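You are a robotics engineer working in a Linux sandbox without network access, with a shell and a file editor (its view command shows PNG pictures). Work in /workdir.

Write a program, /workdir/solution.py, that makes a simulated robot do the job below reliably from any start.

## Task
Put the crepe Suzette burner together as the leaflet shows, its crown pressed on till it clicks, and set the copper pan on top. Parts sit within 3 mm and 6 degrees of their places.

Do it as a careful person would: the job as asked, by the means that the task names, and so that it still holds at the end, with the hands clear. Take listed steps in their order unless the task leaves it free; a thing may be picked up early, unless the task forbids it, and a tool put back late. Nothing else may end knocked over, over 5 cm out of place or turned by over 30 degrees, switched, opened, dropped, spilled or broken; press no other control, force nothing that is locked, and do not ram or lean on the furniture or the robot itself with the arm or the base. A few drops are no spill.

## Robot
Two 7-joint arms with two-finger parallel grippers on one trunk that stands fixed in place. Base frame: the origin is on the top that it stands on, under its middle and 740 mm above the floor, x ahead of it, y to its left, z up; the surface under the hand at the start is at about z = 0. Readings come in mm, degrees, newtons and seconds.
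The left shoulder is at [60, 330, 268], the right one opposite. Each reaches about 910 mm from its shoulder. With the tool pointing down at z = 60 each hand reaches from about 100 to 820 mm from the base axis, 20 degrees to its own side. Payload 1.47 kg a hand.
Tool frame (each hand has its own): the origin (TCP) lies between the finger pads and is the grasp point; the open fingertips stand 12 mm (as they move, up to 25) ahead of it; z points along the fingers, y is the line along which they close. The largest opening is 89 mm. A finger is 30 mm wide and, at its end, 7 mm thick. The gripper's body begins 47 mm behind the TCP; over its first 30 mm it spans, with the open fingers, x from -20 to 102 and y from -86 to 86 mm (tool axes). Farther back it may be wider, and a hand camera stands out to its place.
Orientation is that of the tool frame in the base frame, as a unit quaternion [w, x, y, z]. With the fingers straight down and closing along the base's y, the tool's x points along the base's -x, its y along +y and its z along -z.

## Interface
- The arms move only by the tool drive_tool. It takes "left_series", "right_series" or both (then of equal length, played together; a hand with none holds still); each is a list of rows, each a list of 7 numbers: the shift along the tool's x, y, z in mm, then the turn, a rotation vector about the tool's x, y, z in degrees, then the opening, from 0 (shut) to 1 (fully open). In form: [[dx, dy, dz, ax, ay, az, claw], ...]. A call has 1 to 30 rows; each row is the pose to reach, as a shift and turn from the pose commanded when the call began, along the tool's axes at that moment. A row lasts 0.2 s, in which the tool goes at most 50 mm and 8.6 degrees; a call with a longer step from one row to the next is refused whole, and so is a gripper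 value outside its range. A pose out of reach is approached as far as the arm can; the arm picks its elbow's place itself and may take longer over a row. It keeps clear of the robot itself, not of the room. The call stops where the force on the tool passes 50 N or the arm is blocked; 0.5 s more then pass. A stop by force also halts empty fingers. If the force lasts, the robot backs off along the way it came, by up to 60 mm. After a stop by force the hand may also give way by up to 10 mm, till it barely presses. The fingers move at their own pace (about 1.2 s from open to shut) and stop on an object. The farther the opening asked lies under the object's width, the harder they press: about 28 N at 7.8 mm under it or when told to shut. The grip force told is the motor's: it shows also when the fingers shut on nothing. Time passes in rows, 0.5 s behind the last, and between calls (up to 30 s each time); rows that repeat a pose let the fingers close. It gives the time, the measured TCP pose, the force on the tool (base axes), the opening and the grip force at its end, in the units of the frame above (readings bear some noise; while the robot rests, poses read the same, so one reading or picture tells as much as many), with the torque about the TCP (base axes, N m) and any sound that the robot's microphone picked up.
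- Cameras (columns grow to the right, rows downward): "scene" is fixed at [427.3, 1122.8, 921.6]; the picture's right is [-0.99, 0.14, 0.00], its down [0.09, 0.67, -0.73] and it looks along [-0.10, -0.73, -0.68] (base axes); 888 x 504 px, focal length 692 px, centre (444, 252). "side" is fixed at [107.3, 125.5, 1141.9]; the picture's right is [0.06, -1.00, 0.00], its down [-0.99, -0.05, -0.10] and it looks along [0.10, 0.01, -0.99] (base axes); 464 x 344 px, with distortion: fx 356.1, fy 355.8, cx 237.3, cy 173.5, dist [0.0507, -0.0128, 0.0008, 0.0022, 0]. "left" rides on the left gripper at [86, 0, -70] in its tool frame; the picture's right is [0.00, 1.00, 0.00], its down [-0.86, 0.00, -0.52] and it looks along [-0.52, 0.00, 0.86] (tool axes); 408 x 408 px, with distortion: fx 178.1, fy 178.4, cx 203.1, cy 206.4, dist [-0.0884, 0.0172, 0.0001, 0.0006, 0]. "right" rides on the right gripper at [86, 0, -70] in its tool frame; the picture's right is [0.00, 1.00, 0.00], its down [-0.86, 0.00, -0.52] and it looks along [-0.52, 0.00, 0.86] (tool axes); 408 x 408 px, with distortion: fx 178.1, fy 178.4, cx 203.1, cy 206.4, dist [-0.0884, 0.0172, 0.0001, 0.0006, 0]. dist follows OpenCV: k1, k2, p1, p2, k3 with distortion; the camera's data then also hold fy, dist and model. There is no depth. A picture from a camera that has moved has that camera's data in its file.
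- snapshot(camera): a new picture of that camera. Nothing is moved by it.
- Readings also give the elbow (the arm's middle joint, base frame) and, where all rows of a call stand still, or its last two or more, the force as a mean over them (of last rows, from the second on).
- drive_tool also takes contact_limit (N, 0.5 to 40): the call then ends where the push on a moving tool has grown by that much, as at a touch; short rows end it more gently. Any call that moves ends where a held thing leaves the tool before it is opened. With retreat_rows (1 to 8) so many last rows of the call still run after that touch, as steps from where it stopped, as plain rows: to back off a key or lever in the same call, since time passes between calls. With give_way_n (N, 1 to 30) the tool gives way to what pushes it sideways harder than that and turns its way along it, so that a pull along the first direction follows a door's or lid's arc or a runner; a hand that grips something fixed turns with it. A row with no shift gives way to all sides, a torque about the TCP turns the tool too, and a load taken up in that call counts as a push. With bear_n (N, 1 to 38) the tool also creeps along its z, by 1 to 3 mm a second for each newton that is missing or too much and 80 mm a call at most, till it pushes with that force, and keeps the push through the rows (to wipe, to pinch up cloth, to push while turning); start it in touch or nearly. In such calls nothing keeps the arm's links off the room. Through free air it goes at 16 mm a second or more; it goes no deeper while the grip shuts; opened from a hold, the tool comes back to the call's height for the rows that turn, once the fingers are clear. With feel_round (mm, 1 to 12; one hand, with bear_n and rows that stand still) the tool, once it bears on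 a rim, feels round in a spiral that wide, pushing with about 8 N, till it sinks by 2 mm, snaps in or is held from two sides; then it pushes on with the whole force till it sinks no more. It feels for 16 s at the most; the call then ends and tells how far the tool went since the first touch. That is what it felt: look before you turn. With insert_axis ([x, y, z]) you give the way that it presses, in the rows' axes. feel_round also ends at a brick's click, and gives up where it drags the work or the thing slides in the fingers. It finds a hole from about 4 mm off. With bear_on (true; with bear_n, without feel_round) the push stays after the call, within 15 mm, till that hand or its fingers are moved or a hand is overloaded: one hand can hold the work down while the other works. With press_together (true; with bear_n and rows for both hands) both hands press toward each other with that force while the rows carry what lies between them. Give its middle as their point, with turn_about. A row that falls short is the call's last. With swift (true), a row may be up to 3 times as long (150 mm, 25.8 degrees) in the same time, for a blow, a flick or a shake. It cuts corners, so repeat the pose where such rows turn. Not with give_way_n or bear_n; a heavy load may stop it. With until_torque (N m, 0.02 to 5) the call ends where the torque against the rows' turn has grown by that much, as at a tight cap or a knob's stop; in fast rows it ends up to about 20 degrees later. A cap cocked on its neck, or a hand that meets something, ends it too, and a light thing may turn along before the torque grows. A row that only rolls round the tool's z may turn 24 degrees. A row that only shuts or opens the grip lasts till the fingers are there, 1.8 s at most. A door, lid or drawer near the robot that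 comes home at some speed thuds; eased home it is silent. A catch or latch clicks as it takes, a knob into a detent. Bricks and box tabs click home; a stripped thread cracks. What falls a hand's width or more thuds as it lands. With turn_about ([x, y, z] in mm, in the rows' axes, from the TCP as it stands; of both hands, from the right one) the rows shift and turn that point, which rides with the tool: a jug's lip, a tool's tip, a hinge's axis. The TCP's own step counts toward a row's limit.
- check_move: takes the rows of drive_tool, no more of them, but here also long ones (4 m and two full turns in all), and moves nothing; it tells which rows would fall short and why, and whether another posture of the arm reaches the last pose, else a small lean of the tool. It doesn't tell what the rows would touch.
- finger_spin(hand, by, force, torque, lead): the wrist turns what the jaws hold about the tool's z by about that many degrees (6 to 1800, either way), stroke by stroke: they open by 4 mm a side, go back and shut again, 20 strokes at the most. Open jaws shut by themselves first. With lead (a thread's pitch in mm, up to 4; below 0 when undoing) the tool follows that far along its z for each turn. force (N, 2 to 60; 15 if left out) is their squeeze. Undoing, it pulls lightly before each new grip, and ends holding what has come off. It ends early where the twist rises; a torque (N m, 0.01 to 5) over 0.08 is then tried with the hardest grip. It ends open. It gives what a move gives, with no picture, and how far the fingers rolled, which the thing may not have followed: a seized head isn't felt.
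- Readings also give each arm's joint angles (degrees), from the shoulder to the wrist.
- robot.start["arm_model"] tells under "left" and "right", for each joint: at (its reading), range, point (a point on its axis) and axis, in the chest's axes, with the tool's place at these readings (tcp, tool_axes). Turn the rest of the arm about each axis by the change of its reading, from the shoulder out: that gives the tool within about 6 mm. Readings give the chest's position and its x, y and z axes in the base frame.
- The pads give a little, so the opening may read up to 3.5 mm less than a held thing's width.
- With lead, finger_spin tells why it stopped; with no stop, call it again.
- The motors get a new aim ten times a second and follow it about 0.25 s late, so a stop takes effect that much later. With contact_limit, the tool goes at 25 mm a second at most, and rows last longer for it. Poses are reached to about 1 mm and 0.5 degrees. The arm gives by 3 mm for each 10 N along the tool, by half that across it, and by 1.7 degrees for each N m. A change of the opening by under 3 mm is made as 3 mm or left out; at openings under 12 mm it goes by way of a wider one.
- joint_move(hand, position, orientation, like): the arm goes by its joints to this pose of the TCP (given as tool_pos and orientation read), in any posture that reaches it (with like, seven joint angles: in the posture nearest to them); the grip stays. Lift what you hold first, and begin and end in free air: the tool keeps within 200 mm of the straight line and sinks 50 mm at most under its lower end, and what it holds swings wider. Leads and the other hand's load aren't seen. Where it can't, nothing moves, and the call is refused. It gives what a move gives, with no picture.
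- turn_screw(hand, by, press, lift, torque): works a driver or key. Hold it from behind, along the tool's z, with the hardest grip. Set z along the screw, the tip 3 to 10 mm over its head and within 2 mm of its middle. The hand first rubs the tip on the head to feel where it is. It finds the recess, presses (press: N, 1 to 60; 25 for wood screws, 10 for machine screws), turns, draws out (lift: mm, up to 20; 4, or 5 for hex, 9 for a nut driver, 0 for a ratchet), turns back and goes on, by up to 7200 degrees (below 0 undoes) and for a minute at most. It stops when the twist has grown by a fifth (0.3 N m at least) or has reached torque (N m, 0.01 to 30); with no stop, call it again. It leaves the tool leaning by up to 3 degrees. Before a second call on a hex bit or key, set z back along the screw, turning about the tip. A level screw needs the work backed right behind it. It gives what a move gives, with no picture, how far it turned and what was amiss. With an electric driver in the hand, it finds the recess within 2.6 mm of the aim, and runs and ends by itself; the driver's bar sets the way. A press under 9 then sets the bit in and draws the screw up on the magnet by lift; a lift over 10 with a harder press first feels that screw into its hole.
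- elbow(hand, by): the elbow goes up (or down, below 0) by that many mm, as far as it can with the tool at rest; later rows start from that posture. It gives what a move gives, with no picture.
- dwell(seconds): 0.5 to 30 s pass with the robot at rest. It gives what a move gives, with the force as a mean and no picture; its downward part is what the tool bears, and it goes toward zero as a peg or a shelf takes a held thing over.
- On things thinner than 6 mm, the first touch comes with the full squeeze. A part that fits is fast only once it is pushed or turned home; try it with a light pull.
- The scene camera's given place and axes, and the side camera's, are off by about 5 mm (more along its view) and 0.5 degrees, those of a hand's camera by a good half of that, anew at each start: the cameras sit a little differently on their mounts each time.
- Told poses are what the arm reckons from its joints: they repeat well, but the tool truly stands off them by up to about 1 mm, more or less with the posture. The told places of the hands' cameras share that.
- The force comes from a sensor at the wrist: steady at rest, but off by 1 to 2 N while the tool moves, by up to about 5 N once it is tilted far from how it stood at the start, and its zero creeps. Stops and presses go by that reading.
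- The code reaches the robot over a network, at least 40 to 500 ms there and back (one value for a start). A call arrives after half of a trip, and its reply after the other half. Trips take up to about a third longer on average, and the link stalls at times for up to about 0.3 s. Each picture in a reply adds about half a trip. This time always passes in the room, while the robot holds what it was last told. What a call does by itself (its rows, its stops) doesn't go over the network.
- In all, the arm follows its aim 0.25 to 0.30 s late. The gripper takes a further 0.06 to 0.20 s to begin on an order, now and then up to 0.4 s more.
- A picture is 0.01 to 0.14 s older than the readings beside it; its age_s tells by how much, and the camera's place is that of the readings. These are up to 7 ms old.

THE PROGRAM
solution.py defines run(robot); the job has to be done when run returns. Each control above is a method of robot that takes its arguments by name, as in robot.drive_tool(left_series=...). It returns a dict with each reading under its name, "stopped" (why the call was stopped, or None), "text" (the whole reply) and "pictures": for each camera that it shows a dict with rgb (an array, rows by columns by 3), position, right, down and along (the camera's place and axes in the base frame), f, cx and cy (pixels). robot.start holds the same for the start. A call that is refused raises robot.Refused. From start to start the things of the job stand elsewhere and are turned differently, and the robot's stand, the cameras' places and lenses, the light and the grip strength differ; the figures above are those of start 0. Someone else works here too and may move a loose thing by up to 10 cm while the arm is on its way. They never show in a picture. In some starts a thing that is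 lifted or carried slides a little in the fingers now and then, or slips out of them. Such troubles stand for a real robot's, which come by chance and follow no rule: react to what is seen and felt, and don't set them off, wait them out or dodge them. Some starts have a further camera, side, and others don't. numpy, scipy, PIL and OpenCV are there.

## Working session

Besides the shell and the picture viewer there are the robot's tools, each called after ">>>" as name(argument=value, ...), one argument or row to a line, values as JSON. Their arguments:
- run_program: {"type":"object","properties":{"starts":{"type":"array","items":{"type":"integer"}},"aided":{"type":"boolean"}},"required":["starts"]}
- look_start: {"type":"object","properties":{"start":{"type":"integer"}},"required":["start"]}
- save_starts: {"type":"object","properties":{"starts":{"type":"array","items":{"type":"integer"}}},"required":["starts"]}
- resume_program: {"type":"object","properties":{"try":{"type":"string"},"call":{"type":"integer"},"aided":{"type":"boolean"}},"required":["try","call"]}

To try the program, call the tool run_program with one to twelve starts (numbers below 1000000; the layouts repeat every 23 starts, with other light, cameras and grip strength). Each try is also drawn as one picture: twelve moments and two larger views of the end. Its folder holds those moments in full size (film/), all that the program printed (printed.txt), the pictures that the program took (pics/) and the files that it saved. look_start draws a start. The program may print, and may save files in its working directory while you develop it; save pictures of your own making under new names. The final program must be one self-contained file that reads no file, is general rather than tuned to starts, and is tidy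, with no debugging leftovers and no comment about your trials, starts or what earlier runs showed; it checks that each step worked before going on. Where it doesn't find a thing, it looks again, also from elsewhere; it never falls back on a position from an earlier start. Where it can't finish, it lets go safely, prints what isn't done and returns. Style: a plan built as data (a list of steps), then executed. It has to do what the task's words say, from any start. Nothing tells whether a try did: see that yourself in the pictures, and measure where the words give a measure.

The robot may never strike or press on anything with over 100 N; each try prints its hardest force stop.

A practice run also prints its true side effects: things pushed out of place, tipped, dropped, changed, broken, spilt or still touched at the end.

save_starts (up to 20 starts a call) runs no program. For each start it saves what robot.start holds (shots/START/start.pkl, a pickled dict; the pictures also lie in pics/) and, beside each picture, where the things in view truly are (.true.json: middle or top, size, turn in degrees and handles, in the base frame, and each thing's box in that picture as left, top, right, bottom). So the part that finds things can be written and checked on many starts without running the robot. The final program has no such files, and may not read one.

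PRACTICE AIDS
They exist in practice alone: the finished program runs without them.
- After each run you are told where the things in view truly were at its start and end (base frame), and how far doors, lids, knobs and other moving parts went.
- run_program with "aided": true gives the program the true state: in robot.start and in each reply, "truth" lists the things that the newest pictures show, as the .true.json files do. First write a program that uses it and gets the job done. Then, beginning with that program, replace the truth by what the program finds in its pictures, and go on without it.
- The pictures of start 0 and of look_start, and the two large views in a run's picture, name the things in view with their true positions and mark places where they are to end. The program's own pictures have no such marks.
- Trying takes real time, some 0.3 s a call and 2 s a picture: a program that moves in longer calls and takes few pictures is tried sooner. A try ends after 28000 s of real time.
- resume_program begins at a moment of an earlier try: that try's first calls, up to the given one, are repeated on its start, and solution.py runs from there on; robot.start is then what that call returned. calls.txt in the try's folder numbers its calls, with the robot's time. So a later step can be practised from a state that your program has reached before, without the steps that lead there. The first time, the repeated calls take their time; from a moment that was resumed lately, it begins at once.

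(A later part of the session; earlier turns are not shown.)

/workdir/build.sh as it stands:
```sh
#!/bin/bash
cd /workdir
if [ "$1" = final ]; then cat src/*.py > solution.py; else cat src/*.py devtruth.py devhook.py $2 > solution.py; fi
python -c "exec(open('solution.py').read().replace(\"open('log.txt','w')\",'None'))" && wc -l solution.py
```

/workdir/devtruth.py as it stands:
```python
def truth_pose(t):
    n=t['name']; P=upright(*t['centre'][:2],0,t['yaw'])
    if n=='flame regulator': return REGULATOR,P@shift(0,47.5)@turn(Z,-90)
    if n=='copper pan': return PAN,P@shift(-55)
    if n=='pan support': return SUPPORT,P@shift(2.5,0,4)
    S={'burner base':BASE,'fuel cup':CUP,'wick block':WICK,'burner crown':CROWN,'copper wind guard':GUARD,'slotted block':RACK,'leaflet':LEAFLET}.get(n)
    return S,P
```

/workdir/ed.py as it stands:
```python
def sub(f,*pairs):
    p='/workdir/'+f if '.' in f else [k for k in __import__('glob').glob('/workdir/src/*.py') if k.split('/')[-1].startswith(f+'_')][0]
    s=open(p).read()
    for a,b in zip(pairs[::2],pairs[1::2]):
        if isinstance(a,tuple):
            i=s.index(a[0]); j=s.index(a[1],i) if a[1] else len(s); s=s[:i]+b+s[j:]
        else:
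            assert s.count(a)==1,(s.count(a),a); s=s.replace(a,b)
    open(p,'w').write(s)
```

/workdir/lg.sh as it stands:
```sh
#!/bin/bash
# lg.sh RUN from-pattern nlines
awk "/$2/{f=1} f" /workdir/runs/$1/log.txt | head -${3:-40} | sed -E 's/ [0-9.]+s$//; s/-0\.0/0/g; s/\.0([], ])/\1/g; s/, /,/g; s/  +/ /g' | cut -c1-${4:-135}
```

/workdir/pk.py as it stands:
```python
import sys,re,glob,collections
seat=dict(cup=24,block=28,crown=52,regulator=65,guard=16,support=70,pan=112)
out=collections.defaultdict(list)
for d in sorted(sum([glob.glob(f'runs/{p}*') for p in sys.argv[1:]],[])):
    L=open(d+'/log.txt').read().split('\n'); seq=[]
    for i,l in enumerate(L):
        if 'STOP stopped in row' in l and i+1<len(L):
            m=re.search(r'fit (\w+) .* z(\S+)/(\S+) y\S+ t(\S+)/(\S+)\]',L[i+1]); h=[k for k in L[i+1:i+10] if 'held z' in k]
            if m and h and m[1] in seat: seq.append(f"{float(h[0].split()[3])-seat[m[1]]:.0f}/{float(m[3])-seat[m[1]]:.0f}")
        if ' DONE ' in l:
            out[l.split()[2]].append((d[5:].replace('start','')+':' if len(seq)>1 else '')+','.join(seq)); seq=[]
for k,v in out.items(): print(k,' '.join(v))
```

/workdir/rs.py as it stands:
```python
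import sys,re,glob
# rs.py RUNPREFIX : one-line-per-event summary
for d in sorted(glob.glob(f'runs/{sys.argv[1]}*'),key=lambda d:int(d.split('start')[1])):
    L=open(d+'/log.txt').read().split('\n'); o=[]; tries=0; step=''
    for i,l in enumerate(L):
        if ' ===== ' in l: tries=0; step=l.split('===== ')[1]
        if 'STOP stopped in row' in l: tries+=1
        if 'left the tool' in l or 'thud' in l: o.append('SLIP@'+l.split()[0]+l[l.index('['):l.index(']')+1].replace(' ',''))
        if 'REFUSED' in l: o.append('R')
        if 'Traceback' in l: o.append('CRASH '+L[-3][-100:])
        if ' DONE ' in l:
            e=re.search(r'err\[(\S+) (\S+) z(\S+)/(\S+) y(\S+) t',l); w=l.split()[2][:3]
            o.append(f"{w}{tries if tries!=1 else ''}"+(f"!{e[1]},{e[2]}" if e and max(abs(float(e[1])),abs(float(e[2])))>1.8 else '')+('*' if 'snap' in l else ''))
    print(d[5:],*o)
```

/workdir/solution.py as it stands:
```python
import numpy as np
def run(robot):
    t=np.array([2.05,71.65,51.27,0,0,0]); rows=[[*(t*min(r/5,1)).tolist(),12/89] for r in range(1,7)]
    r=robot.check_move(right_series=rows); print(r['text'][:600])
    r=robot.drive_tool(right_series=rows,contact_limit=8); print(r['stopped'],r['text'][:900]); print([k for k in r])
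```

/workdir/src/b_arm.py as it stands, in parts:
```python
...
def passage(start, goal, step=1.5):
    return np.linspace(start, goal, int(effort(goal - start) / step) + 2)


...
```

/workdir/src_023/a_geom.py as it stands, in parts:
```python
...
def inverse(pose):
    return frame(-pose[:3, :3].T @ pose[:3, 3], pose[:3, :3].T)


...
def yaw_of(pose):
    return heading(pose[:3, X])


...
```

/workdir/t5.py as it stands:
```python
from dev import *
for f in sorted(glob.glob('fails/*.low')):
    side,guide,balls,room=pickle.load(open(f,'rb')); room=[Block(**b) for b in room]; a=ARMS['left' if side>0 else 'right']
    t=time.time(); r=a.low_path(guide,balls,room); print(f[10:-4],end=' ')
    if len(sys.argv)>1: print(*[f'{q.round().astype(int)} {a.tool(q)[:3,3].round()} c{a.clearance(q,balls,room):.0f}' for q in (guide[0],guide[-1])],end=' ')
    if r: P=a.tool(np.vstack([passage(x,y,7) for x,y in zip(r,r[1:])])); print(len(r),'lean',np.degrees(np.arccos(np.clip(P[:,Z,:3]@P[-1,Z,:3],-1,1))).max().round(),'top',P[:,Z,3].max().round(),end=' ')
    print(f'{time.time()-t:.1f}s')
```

```bash
cd /workdir; cat > t1.py <<'EOF'
from ed import sub
sub('b','''                costs[a, b] = costs[b, a] = 0
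''','''                costs[a, b] = costs[b, a] = 0
                costs[[a, b]] *= 1.2
                costs[:, [a, b]] *= 1.2
''',
'''Cost 0 means no leg."""
''','''Cost 0 means no leg.

    Legs are tested only when they lie on the way; those next to a blocked one become dearer.
    """
''',
'''chance.choice(guide, 220):''','''chance.choice(np.vstack([guide, passage(guide[0], guide[-1], 10)]), 300):''',
'''yaw_of(tool @ inverse(end))) @''','''chance.normal(yaw_of(tool @ inverse(end)), 10)) @''')
EOF
python t1.py; python t5.py
```

```text
10_7 7 lean 1.0 top 179.0 2.0s
13_1 8 lean 1.0 top 142.0 1.4s
15_7 5 lean 0.0 top 178.0 2.0s
19_1 4.5s
1_2 10 lean 6.0 top 186.0 1.4s
21_9 2.7s
3_9 11 lean 57.0 top 423.0 1.2s
5_3 4 lean 0.0 top 147.0 2.2s
6_9 7 lean 1.0 top 180.0 2.1s
```

```bash
cd /workdir; ./build.sh dev; (nohup sh -c 'for i in $(seq 400); do free -m | awk "/Mem/{print \$3}"; sleep 3; done' > /tmp/mem.txt 2>&1 &)
```

```text
2081 solution.py
```

>>> run_program(
  starts=[4,15,16,17,19,20,21,22],
  aided=true,
)

```text
start 4: the program ran to its end; ended at 609 s after 313 calls; force stops 0; side effects: none; picture: runs/025_start4/film.png
truly, at the start (base frame, mm): burner base middle [237.0, -324.0, 36.0], turned -96.0 degrees; fuel cup middle [286.0, 92.0, 18.0], turned 116.0 degrees; wick block middle [172.0, 9.0, 27.0], turned 44.0 degrees; flame regulator middle [179.0, -100.0, 8.0], turned -94.0 degrees; copper wind guard middle [425.0, -198.0, 42.0], turned -72.0 degrees; pan support middle [419.0, -14.0, 29.0], turned -103.0 degrees; pan support middle [463.0, -24.0, 29.0], turned -103.0 degrees; pan support middle [507.0, -34.0, 29.0], turned -103.0 degrees; copper pan middle [360.0, -571.0, 22.0], turned 178.0 degrees; burner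 crown middle [322.0, 264.0, 7.0], turned 56.0 degrees; slotted block middle [463.0, -26.0, 8.0], turned -103.0 degrees; leaflet middle [675.0, -313.0, 133.0], turned -90.0 degrees; bag of sugar middle [707.0, 270.0, 69.0], turned -100.0 degrees
truly, at the end (base frame, mm): burner base middle [237.0, -324.0, 36.0], turned -96.0 degrees; fuel cup middle [237.0, -324.0, 42.0], turned -84.0 degrees; wick block middle [236.0, -324.0, 55.0], turned 135.0 degrees; flame regulator middle [189.0, -302.0, 53.0], turned -115.0 degrees; copper wind guard middle [425.0, -198.0, 42.0], turned -72.0 degrees; pan support middle [419.0, -14.0, 29.0], turned -103.0 degrees; pan support middle [463.0, -24.0, 29.0], turned -103.0 degrees; pan support middle [507.0, -34.0, 29.0], turned -103.0 degrees; copper pan middle [360.0, -571.0, 22.0], turned 178.0 degrees; burner crown middle [237.0, -324.0, 57.0], turned 110.0 degrees
lay the regulator on the crown: the flame regulator does not sit right
lay the regulator on the crown: the flame regulator is not where it was
lay the regulator on the crown: the flame regulator is nowhere to be seen
lay the regulator on the crown: the flame regulator is nowhere to be seen
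lay the regulator on the crown: the flame regulator is nowhere to be seen
lay the regulator on the crown: no hand can bring the flame regulator to its place
lay the regulator on the crown: no hand can bring the flame regulator to its place
Not done: lay the regulator on the crown; see where the wind guard has its window; set the wind guard over them; see which way the

start 15: the program ran to its end; ended at 609 s after 310 calls; force stops 0; side effects: none; picture: runs/025_start15/film.png
truly, at the start (base frame, mm): burner base middle [261.0, -226.0, 36.0], turned 172.0 degrees; fuel cup middle [232.0, 148.0, 18.0], turned 177.0 degrees; wick block middle [16.0, 100.0, 27.0], turned -7.0 degrees; flame regulator middle [226.0, -57.0, 8.0], turned -109.0 degrees; copper wind guard middle [236.0, -463.0, 42.0], turned -97.0 degrees; pan support middle [123.0, 62.0, 29.0], turned -88.0 degrees; pan support middle [168.0, 63.0, 29.0], turned -88.0 degrees; pan support middle [213.0, 65.0, 29.0], turned -88.0 degrees; copper pan middle [384.0, -673.0, 22.0], turned -5.0 degrees; burner crown middle [460.0, 131.0, 7.0], turned 88.0 degrees; leaflet middle [561.0, -285.0, 133.0], turned -92.0 degrees; bag of sugar middle [607.0, 270.0, 69.0], turned -100.0 degrees; can of fruit middle [607.0, -770.0, 58.0], turned -96.0 degrees; slotted block middle [168.0, 61.0, 8.0], turned -88.0 degrees
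truly, at the end (base frame, mm): burner base middle [261.0, -226.0, 36.0], turned 172.0 degrees; fuel cup middle [261.0, -225.0, 42.0], turned 139.0 degrees; wick block middle [262.0, -225.0, 55.0], turned -104.0 degrees; flame regulator middle [269.0, -179.0, 72.0], turned 171.0 degrees; copper wind guard middle [262.0, -226.0, 58.0], turned 171.0 degrees; pan support middle [314.0, -207.0, 95.0], turned 21.0 degrees; pan support middle [218.0, -192.0, 95.0], turned 141.0 degrees; pan support middle [254.0, -282.0, 95.0], turned -100.0 degrees; copper pan middle [208.0, -216.0, 134.0], turned 171.0 degrees; burner crown middle [261.0, -225.0, 57.0], turned 65.0 degrees
The burner is put together and the pan is on top.

start 16: the program ran to its end; ended at 577 s after 302 calls; force stops 0; side effects: none; picture: runs/025_start16/film.png
truly, at the start (base frame, mm): burner base middle [293.0, 173.0, 36.0], turned -75.0 degrees; fuel cup middle [357.0, 342.0, 18.0], turned 142.0 degrees; wick block middle [184.0, 342.0, 27.0], turned 155.0 degrees; flame regulator middle [299.0, 577.0, 8.0], turned -62.0 degrees; copper wind guard middle [218.0, -62.0, 42.0], turned -179.0 degrees; pan support middle [318.0, 435.0, 29.0], turned -86.0 degrees; pan support middle [363.0, 438.0, 29.0], turned -86.0 degrees; pan support middle [408.0, 441.0, 29.0], turned -86.0 degrees; copper pan middle [431.0, -292.0, 22.0], turned -88.0 degrees; burner crown middle [479.0, 219.0, 7.0], turned -20.0 degrees; leaflet middle [674.0, 151.0, 133.0], turned -91.0 degrees; slotted block middle [364.0, 436.0, 8.0], turned -86.0 degrees
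truly, at the end (base frame, mm): burner base middle [294.0, 173.0, 36.0], turned -75.0 degrees; fuel cup middle [294.0, 172.0, 42.0], turned 130.0 degrees; wick block middle [294.0, 173.0, 55.0], turned -174.0 degrees; flame regulator middle [248.0, 160.0, 72.0], turned -75.0 degrees; copper wind guard middle [294.0, 173.0, 58.0], turned -74.0 degrees; pan support middle [254.0, 212.0, 95.0], turned 135.0 degrees; pan support middle [349.0, 188.0, 95.0], turned 16.0 degrees; pan support middle [281.0, 118.0, 95.0], turned -104.0 degrees; copper pan middle [310.0, 121.0, 134.0], turned -72.0 degrees; burner crown middle [294.0, 172.0, 57.0], turned -21.0 degrees; slotted block middle [363.0, 436.0, 8.0], turned -86.0 degrees
set the fuel cup in the base's ring: the fuel cup is not where it was
The burner is put together and the pan is on top.

start 17: the program ran to its end; ended at 194 s after 108 calls; force stops 0; side effects: none; picture: runs/025_start17/film.png
truly, at the start (base frame, mm): burner base middle [375.0, 144.0, 36.0], turned -11.0 degrees; fuel cup middle [196.0, 268.0, 18.0], turned 87.0 degrees; wick block middle [143.0, 559.0, 27.0], turned 11.0 degrees; flame regulator middle [392.0, 302.0, 8.0], turned 98.0 degrees; copper wind guard middle [186.0, 56.0, 42.0], turned -100.0 degrees; pan support middle [369.0, 506.0, 29.0], turned -121.0 degrees; pan support middle [407.0, 483.0, 29.0], turned -121.0 degrees; pan support middle [445.0, 459.0, 29.0], turned -121.0 degrees; copper pan middle [403.0, -290.0, 22.0], turned -79.0 degrees; burner crown middle [224.0, 457.0, 7.0], turned 32.0 degrees; leaflet middle [658.0, 163.0, 133.0], turned -90.0 degrees; slotted block middle [406.0, 481.0, 8.0], turned -121.0 degrees
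truly, at the end (base frame, mm): burner base middle [375.0, 144.0, 36.0], turned -11.0 degrees; fuel cup middle [297.0, 209.0, 26.0], turned 90.0 degrees; wick block middle [143.0, 559.0, 27.0], turned 11.0 degrees; flame regulator middle [392.0, 302.0, 8.0], turned 98.0 degrees; copper wind guard middle [186.0, 56.0, 42.0], turned -100.0 degrees; pan support middle [369.0, 506.0, 29.0], turned -121.0 degrees; pan support middle [407.0, 483.0, 29.0], turned -121.0 degrees; pan support middle [445.0, 459.0, 29.0], turned -121.0 degrees; copper pan middle [403.0, -290.0, 22.0], turned -79.0 degrees; burner crown middle [224.0, 457.0, 7.0], turned 32.0 degrees; leaflet middle [658.0, 163.0, 133.0], turned -90.0 degrees
set the fuel cup in the base's ring: the fuel cup is not where it was
set the fuel cup in the base's ring: the fuel cup is not where it was
set the fuel cup in the base's ring: the fuel cup is not where it was
set the fuel cup in the base's ring: the fuel cup is not where it was
set the fuel cup in the base's ring: the fuel cup is not where it was
set the fuel cup in the base's ring: the fuel cup is not where it was
set the fuel cup in the base's ring: the fuel cup is not where it was
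Not done: set the fuel cup in the base's ring; put the wick block in the cup; set the crown over the stem; press the crown on till

start 19: the program ran to its end; ended at 555 s after 314 calls; force stops 0; side effects: none; picture: runs/025_start19/film.png
truly, at the start (base frame, mm): burner base middle [177.0, 119.0, 36.0], turned -168.0 degrees; fuel cup middle [574.0, 434.0, 18.0], turned 92.0 degrees; wick block middle [252.0, 329.0, 27.0], turned -27.0 degrees; flame regulator middle [367.0, -23.0, 8.0], turned -14.0 degrees; copper wind guard middle [187.0, -96.0, 42.0], turned 66.0 degrees; pan support middle [344.0, 292.0, 29.0], turned -53.0 degrees; pan support middle [380.0, 319.0, 29.0], turned -53.0 degrees; pan support middle [416.0, 346.0, 29.0], turned -53.0 degrees; copper pan middle [313.0, -364.0, 22.0], turned -163.0 degrees; burner crown middle [114.0, 509.0, 7.0], turned -100.0 degrees; leaflet middle [621.0, 18.0, 133.0], turned -92.0 degrees; slotted block middle [381.0, 317.0, 8.0], turned -53.0 degrees; bag of sugar middle [657.0, 620.0, 69.0], turned -100.0 degrees
truly, at the end (base frame, mm): burner base middle [177.0, 119.0, 36.0], turned -168.0 degrees; fuel cup middle [178.0, 119.0, 42.0], turned 30.0 degrees; wick block middle [178.0, 120.0, 55.0], turned -60.0 degrees; flame regulator middle [168.0, 166.0, 72.0], turned -168.0 degrees; copper wind guard middle [178.0, 118.0, 58.0], turned -167.0 degrees; pan support middle [190.0, 64.0, 95.0], turned -78.0 degrees; pan support middle [124.0, 135.0, 95.0], turned 163.0 degrees; pan support middle [219.0, 156.0, 95.0], turned 43.0 degrees; copper pan middle [123.0, 108.0, 134.0], turned -168.0 degrees; burner crown middle [178.0, 119.0, 57.0], turned 153.0 degrees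; slotted block middle [381.0, 317.0, 8.0], turned -53.0 degrees
set the crown over the stem: the burner crown is not where it was
The burner is put together and the pan is on top.

start 20: the program ran to its end; ended at 483 s after 294 calls; force stops 0; side effects: none; picture: runs/025_start20/film.png
truly, at the start (base frame, mm): burner base middle [299.0, 108.0, 36.0], turned -167.0 degrees; fuel cup middle [182.0, 363.0, 18.0], turned 1.0 degrees; wick block middle [136.0, 210.0, 27.0], turned -16.0 degrees; flame regulator middle [442.0, -90.0, 8.0], turned -49.0 degrees; copper wind guard middle [187.0, -94.0, 42.0], turned -60.0 degrees; pan support middle [391.0, 266.0, 29.0], turned -64.0 degrees; pan support middle [432.0, 285.0, 29.0], turned -64.0 degrees; pan support middle [472.0, 305.0, 29.0], turned -64.0 degrees; copper pan middle [346.0, -337.0, 22.0], turned 164.0 degrees; burner crown middle [458.0, 399.0, 7.0], turned -3.0 degrees; slotted block middle [432.0, 284.0, 8.0], turned -64.0 degrees; leaflet middle [667.0, 56.0, 133.0], turned -90.0 degrees
truly, at the end (base frame, mm): burner base middle [299.0, 107.0, 36.0], turned -167.0 degrees; wick block middle [300.0, 106.0, 55.0], turned -20.0 degrees; flame regulator middle [289.0, 151.0, 72.0], turned -167.0 degrees; copper wind guard middle [300.0, 107.0, 58.0], turned -167.0 degrees; pan support middle [313.0, 52.0, 95.0], turned -77.0 degrees; pan support middle [246.0, 123.0, 95.0], turned 162.0 degrees; pan support middle [341.0, 145.0, 95.0], turned 43.0 degrees; copper pan middle [243.0, 95.0, 134.0], turned -169.0 degrees; burner crown middle [299.0, 107.0, 57.0], turned -95.0 degrees
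set the fuel cup in the base's ring: the fuel cup is not where it was
The burner is put together and the pan is on top.

start 21: the program ran to its end; ended at 453 s after 286 calls; force stops 0; side effects: none; picture: runs/025_start21/film.png
truly, at the start (base frame, mm): burner base middle [235.0, 56.0, 36.0], turned 172.0 degrees; fuel cup middle [157.0, 539.0, 18.0], turned 51.0 degrees; wick block middle [397.0, 394.0, 27.0], turned -90.0 degrees; flame regulator middle [262.0, 263.0, 8.0], turned 115.0 degrees; copper wind guard middle [166.0, -143.0, 42.0], turned -89.0 degrees; pan support middle [233.0, 421.0, 29.0], turned -103.0 degrees; pan support middle [277.0, 411.0, 29.0], turned -103.0 degrees; pan support middle [321.0, 401.0, 29.0], turned -103.0 degrees; copper pan middle [401.0, -320.0, 22.0], turned -11.0 degrees; burner crown middle [329.0, 522.0, 7.0], turned 97.0 degrees; leaflet middle [510.0, 85.0, 133.0], turned -91.0 degrees
truly, at the end (base frame, mm): burner base middle [235.0, 56.0, 36.0], turned 172.0 degrees; wick block middle [235.0, 55.0, 55.0], turned 164.0 degrees; flame regulator middle [242.0, 101.0, 72.0], turned 171.0 degrees; copper wind guard middle [235.0, 55.0, 58.0], turned 172.0 degrees; pan support middle [287.0, 75.0, 95.0], turned 21.0 degrees; pan support middle [191.0, 90.0, 95.0], turned 141.0 degrees; pan support middle [227.0, -1.0, 95.0], turned -98.0 degrees; copper pan middle [181.0, 62.0, 134.0], turned 170.0 degrees; burner crown middle [235.0, 55.0, 57.0], turned 14.0 degrees; slotted block middle [276.0, 409.0, 8.0], turned -103.0 degrees
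The burner is put together and the pan is on top.

start 22: the program ran to its end; ended at 566 s after 329 calls; force stops 0; side effects: none; picture: runs/025_start22/film.png
truly, at the start (base frame, mm): burner base middle [205.0, 101.0, 36.0], turned -108.0 degrees; fuel cup middle [217.0, 500.0, 18.0], turned 20.0 degrees; wick block middle [472.0, 192.0, 27.0], turned -125.0 degrees; flame regulator middle [420.0, -28.0, 8.0], turned -98.0 degrees; copper wind guard middle [188.0, -102.0, 42.0], turned -159.0 degrees; pan support middle [357.0, 331.0, 29.0], turned -88.0 degrees; pan support middle [402.0, 333.0, 29.0], turned -88.0 degrees; pan support middle [447.0, 335.0, 29.0], turned -88.0 degrees; copper pan middle [437.0, -369.0, 22.0], turned -158.0 degrees; burner crown middle [407.0, 445.0, 7.0], turned 60.0 degrees; slotted block middle [402.0, 331.0, 8.0], turned -88.0 degrees; leaflet middle [631.0, 124.0, 133.0], turned -90.0 degrees
truly, at the end (base frame, mm): burner base middle [205.0, 101.0, 36.0], turned -108.0 degrees; fuel cup middle [205.0, 101.0, 42.0], turned -43.0 degrees; wick block middle [205.0, 102.0, 55.0], turned 112.0 degrees; flame regulator middle [159.0, 116.0, 72.0], turned -108.0 degrees; copper wind guard middle [205.0, 100.0, 58.0], turned -108.0 degrees; pan support middle [194.0, 155.0, 95.0], turned 102.0 degrees; pan support middle [259.0, 82.0, 95.0], turned -18.0 degrees; pan support middle [164.0, 63.0, 95.0], turned -139.0 degrees; copper pan middle [188.0, 48.0, 134.0], turned -109.0 degrees; burner crown middle [205.0, 101.0, 57.0], turned -18.0 degrees; slotted block middle [402.0, 331.0, 8.0], turned -88.0 degrees
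put the wick block in the cup: the fingers have missed the wick block
put the wick block in the cup: the wick block is not where it was
The burner is put together and the pan is on top.
```

```bash
cd /workdir; sort -n /tmp/mem.txt | tail -1; python rs.py 025 | cut -c1-160; ./lg.sh 025_start4 'lay the regulator' 400 150 | grep -v "plain" | awk '!/fit regulator v\[[0-9]*\] /|| c++%6==0' | sed -n '8,52p'
```

```text
2435
025_start4 cup blo cro
025_start15 cup blo cro reg gua sup sup sup0 pan
025_start16 cup blo!-2.0,0.7 cro* reg gua sup sup sup4 pan
025_start17 SLIP@86[303.6,207.0,86.9]
025_start19 cup blo SLIP@176[243.6,358.1,46.6] SLIP@176[243.6,358.2,46.6] cro2* reg2 gua sup sup sup pan
025_start20 cup blo cro* reg gua sup sup sup pan0
025_start21 cup blo cro reg gua sup sup sup pan
025_start22 cup blo cro* reg gua sup sup sup4 pan0
231 fit guard v[47] s0.67 e103 d[0,0.1,0,0,0,0.9] err[0.4 0.3 z0/0 y1.4 t0.0/0]
231 fit block v[47] s0.00 e0 d[0,0,0,0,0,0] err[0 0.8 z0.0/0 y0.2 t0.0/0]
235 drive l [227.8,-102.4,77.4] F [0,0,0] gap 39.7 
235 fit regulator v[47,48] s0.75 e728 d[0.1,-0.2,0.4,0,0,0.1] err[0.3 0.2 z0.4/0 y0 t0.0/0]
239 drive l [227.3,-103.3,33.3] F [0,0,0] gap 39.7 
240 drive l [227.1,-103.2,33.1] F [0,0,0] gap 22.9 
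240 fit regulator v[49] s0.77 e136 d[-0.3,0.5,18.5,0.3,-0.1,0.7] err[0.2 0 z0.7/0 y0.5 t0.4/0]
240 held z 0.67 off [0.5,0.5,-0.2,-0.1,-0.8,-0.2]
243 drive l [227.4,-103.3,61.5] F [0,0,0] gap 22.9 
243 fit regulator v[50] s0.69 e154 d[0.2,0.3,17.8,0.2,0.2,0.2] err[0.4 -0.1 z28.7/28 y0.5 t0.3/0]
243 held z 28.92 off [0.5,0.5,-0.2,0,-0.8,-0.2]
246 joint l [245.4,-137.9,50.1] F [0,0,0] gap 22.9 q [59,22,6,121,20,38,76] dq 2.47 
248 joint l [313.9,-233.8,80.2] F [0,0,0] gap 22.9 q [64,37,-3,91,20,52,83] dq 0.44 
250 joint l [256.8,-301.8,155.1] F [0,0,0] gap 22.9 q [64,41,6,71,11,67,90] dq 0.52 
251 joint l [238.1,-323.2,148.2] F [0,0,0] gap 22.9 q [69,42,3,72,12,62,105] dq 1.23 
251 fit regulator v[51] s0.73 e148 d[-1.4,-1.5,18.3,-0.4,0.3,0.1] err[0 0.9 z116.1/114 y7.5 t0.7/0]
251 held z 114.82 off [1.3,0.5,0.6,-0.1,-1,0]
251 fit base v[51] s0.73 e756 d[-0.4,0,0.5,0,0,-0.1] err[-0.2 1.4 z0.5/0 y0.6 t0.0/0]
254 drive l [238.2,-323.6,125] F [0,0,0] gap 22.9 
254 fit regulator v[52] s0.75 e154 d[-1.3,-1.4,19.6,-0.4,0.2,0.3] err[0.7 0.4 z93.0/91 y8 t0.4/1]
254 held z 92.01 off [1.9,0.5,-0.1,0,-1,0]
254 fit base v[52] s0.73 e687 d[0.2,0.2,0.6,0,0,0.1] err[-0.1 1.1 z0.6/0 y0.7 t0.0/0]
258 drive l [237.1,-325,102.3] F [0,0,1] gap 22.3 STOP stopped in row 11 (left hand): the force on the tool changed 
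258 fit regulator v[53] s0.45 e30 d[4.5,4.6,6.7,5.2,-5.3,-0.3] err[-6 -4 z58.0/62 y10.1 t7.6/13]
258 held z 67.6 off [2,0.4,1.6,-0.3,-1.7,-0.3]
260 drive l [237.2,-325.1,102.2] F [0,0,0] gap 34.4 
262 drive l [237.3,-324.5,147.7] F [0,0,1] gap 34.4 
264 drive l [237,-324.1,187.6] F [0,0,0] gap 34.4 
264 fit base v[54,55] s0.53 e2196 d[-0.2,-0.2,0.5,0,0,-0.3] err[-0.3 1.3 z0.5/0 y0.4 t0.0/0]
264 fit regulator v[54,55] s0.77 e834 d[1.1,0.7,5.4,7.4,-9.7,-10.5] err[-2 -0.1 z70.9/62 y-0.7 t12.2/13]
264 fit regulator v[54,55] s0.78 e756 d[1.3,0.8,5.1,7.9,-9.9,-10.6] err[-2.2 -0.3 z70.6/62 y-0.9 t12.6/13]
264 fit regulator v[54,55] s0.30 e733 d[0.9,1.1,0.3,0,0,-4.3] err[-1.9 -0.6 z65.8/62 y6.1 t0.1/13]
264 PRINT lay the regulator on the crown: the flame regulator does not sit right
264 --- choice right cost 8.86 grasp 36 tilt 15.0
270 joint l [337.6,-12,264] F [0,0,1] gap 34.4 q [41,-2,4,112,12,76,112] dq 3.73 
273 joint l [405.1,335.6,322.2] F [0,0,0] gap 34.4 q [-7,-23,2,124,6,83,56] dq 0.2 
275 joint l [201.8,533.6,342.4] F [0,0,0] gap 34.4 q [-54,-45,-1,135,-1,90,1] dq 1.5 
277 joint r [193.8,-322.9,214.8] F [0,0,0] gap 88.7 q [3,-60,-1,160,0,94,3] dq 0.36 
277 fit base v[56] s0.86 e1204 d[2.8,-1,-6.5,0.4,-0.1,-0.6] err[-1.5 -1.4 z-6.5/0 y-0.1 t0.4/0]
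282 joint r [257,-305.2,135.1] F [0,0,0] gap 88.7 q [6,-39,8,164,-2,68,153] dq 2.33 
282 fit base v[57] s0.80 e1192 d[0.4,-3.9,-6.3,0.1,-0.2,-0.5] err[-4.2 1.3 z-6.3/0 y-0.1 t0.2/0]
290 joint r [250.2,-346.1,134.6] F [0,0,0] gap 88.7 q [-11,-45,-6,169,7,67,-138] dq 0.47 
290 fit base v[58] s0.81 e1142 d[-3,0.7,-6.3,-0.1,0,-0.8] err[0.8 4.2 z-6.3/0 y-0.3 t0.1/0]
294 joint r [215.3,-360.6,215.2] F [0,0,0] gap 88.7 q [-1,-64,6,163,-7,88,-58] dq 0.44 
294 fit base v[59] s0.80 e1249 d[2.6,1.8,-6.7,0.1,0.1,-0.8] err[1.2 -1.5 z-6.7/0 y-0.3 t0.1/0]
```

View /workdir/runs/025_start4/film.png

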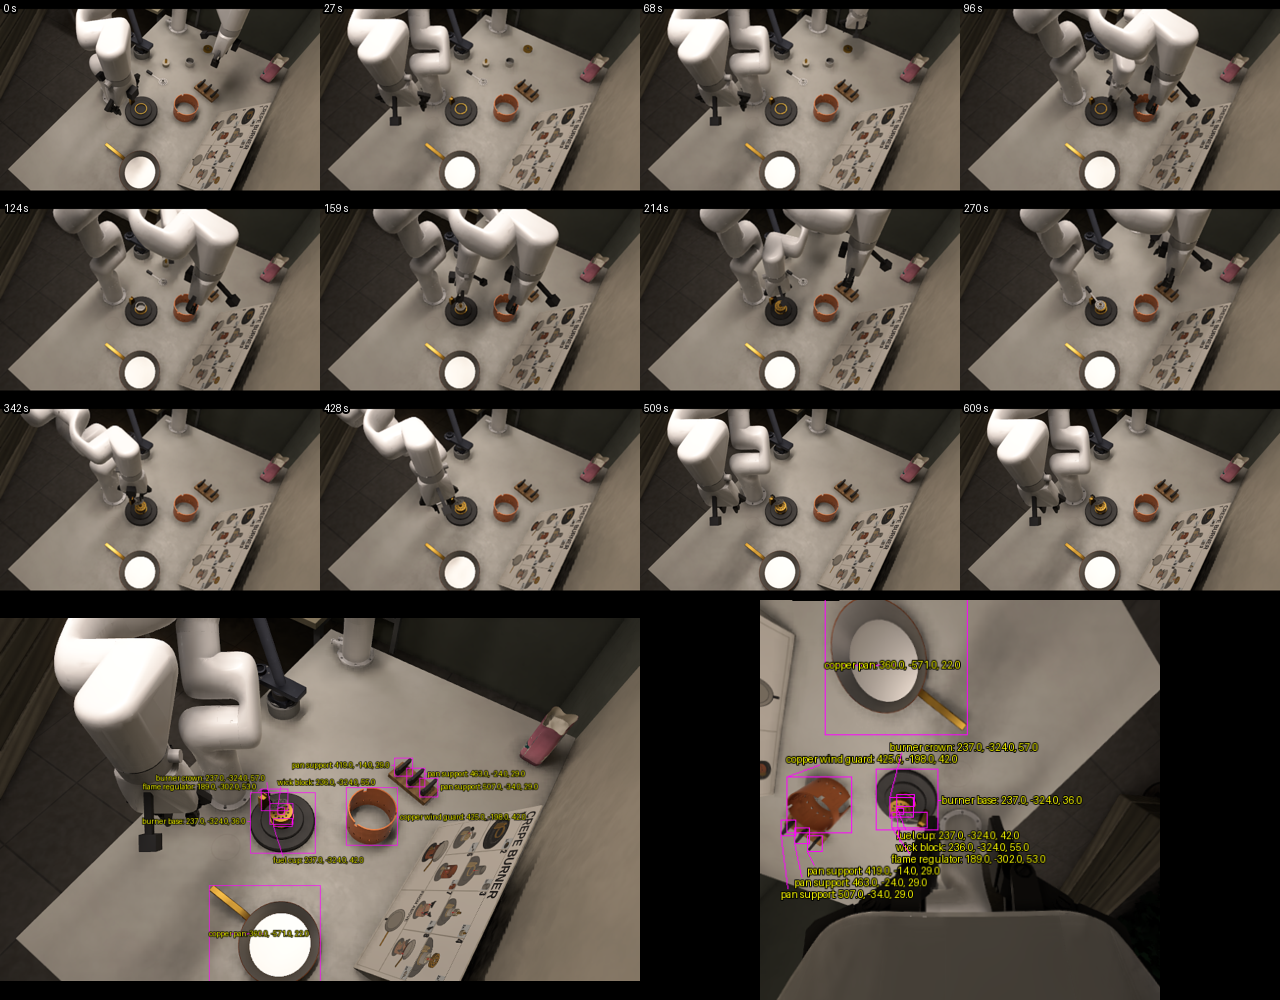

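```bash
cd /workdir && ls && wc -l src/*.py
```

```text
HE.pkl
bench.py
build.sh
ck.py
dev.py
devfit.py
devhook.py
devlib.py
devtruth.py
e1.py
e2.py
ed.py
exp1.py
fails
feas.py
fit1.py
fit2.py
fit3.py
geo.py
hough.py
ih.py
ih2.py
kin.py
lay.py
lay2.py
lg.sh
m1.py
m2.py
meas.py
mot.py
mot.sh
o0.txt
o1.txt
ovl.py
ovl2.py
pics
pk.py
rs.py
runs
shots
show.py
show_truth.py
sl.py
solution.py
src
src_014
src_019
src_023
start0
sv.py
t1.py
t2.py
t3.py
t4.py
t5.py
t6.py
t7.py
t8.py
v
   89 src/a_geom.py
  292 src/b_arm.py
  326 src/c_parts.py
  327 src/d_vision.py
   53 src/e_reach.py
  124 src/f_hand.py
  342 src/g_cell.py
  159 src/h_hold.py
  284 src/i_plan.py
 1996 total
```

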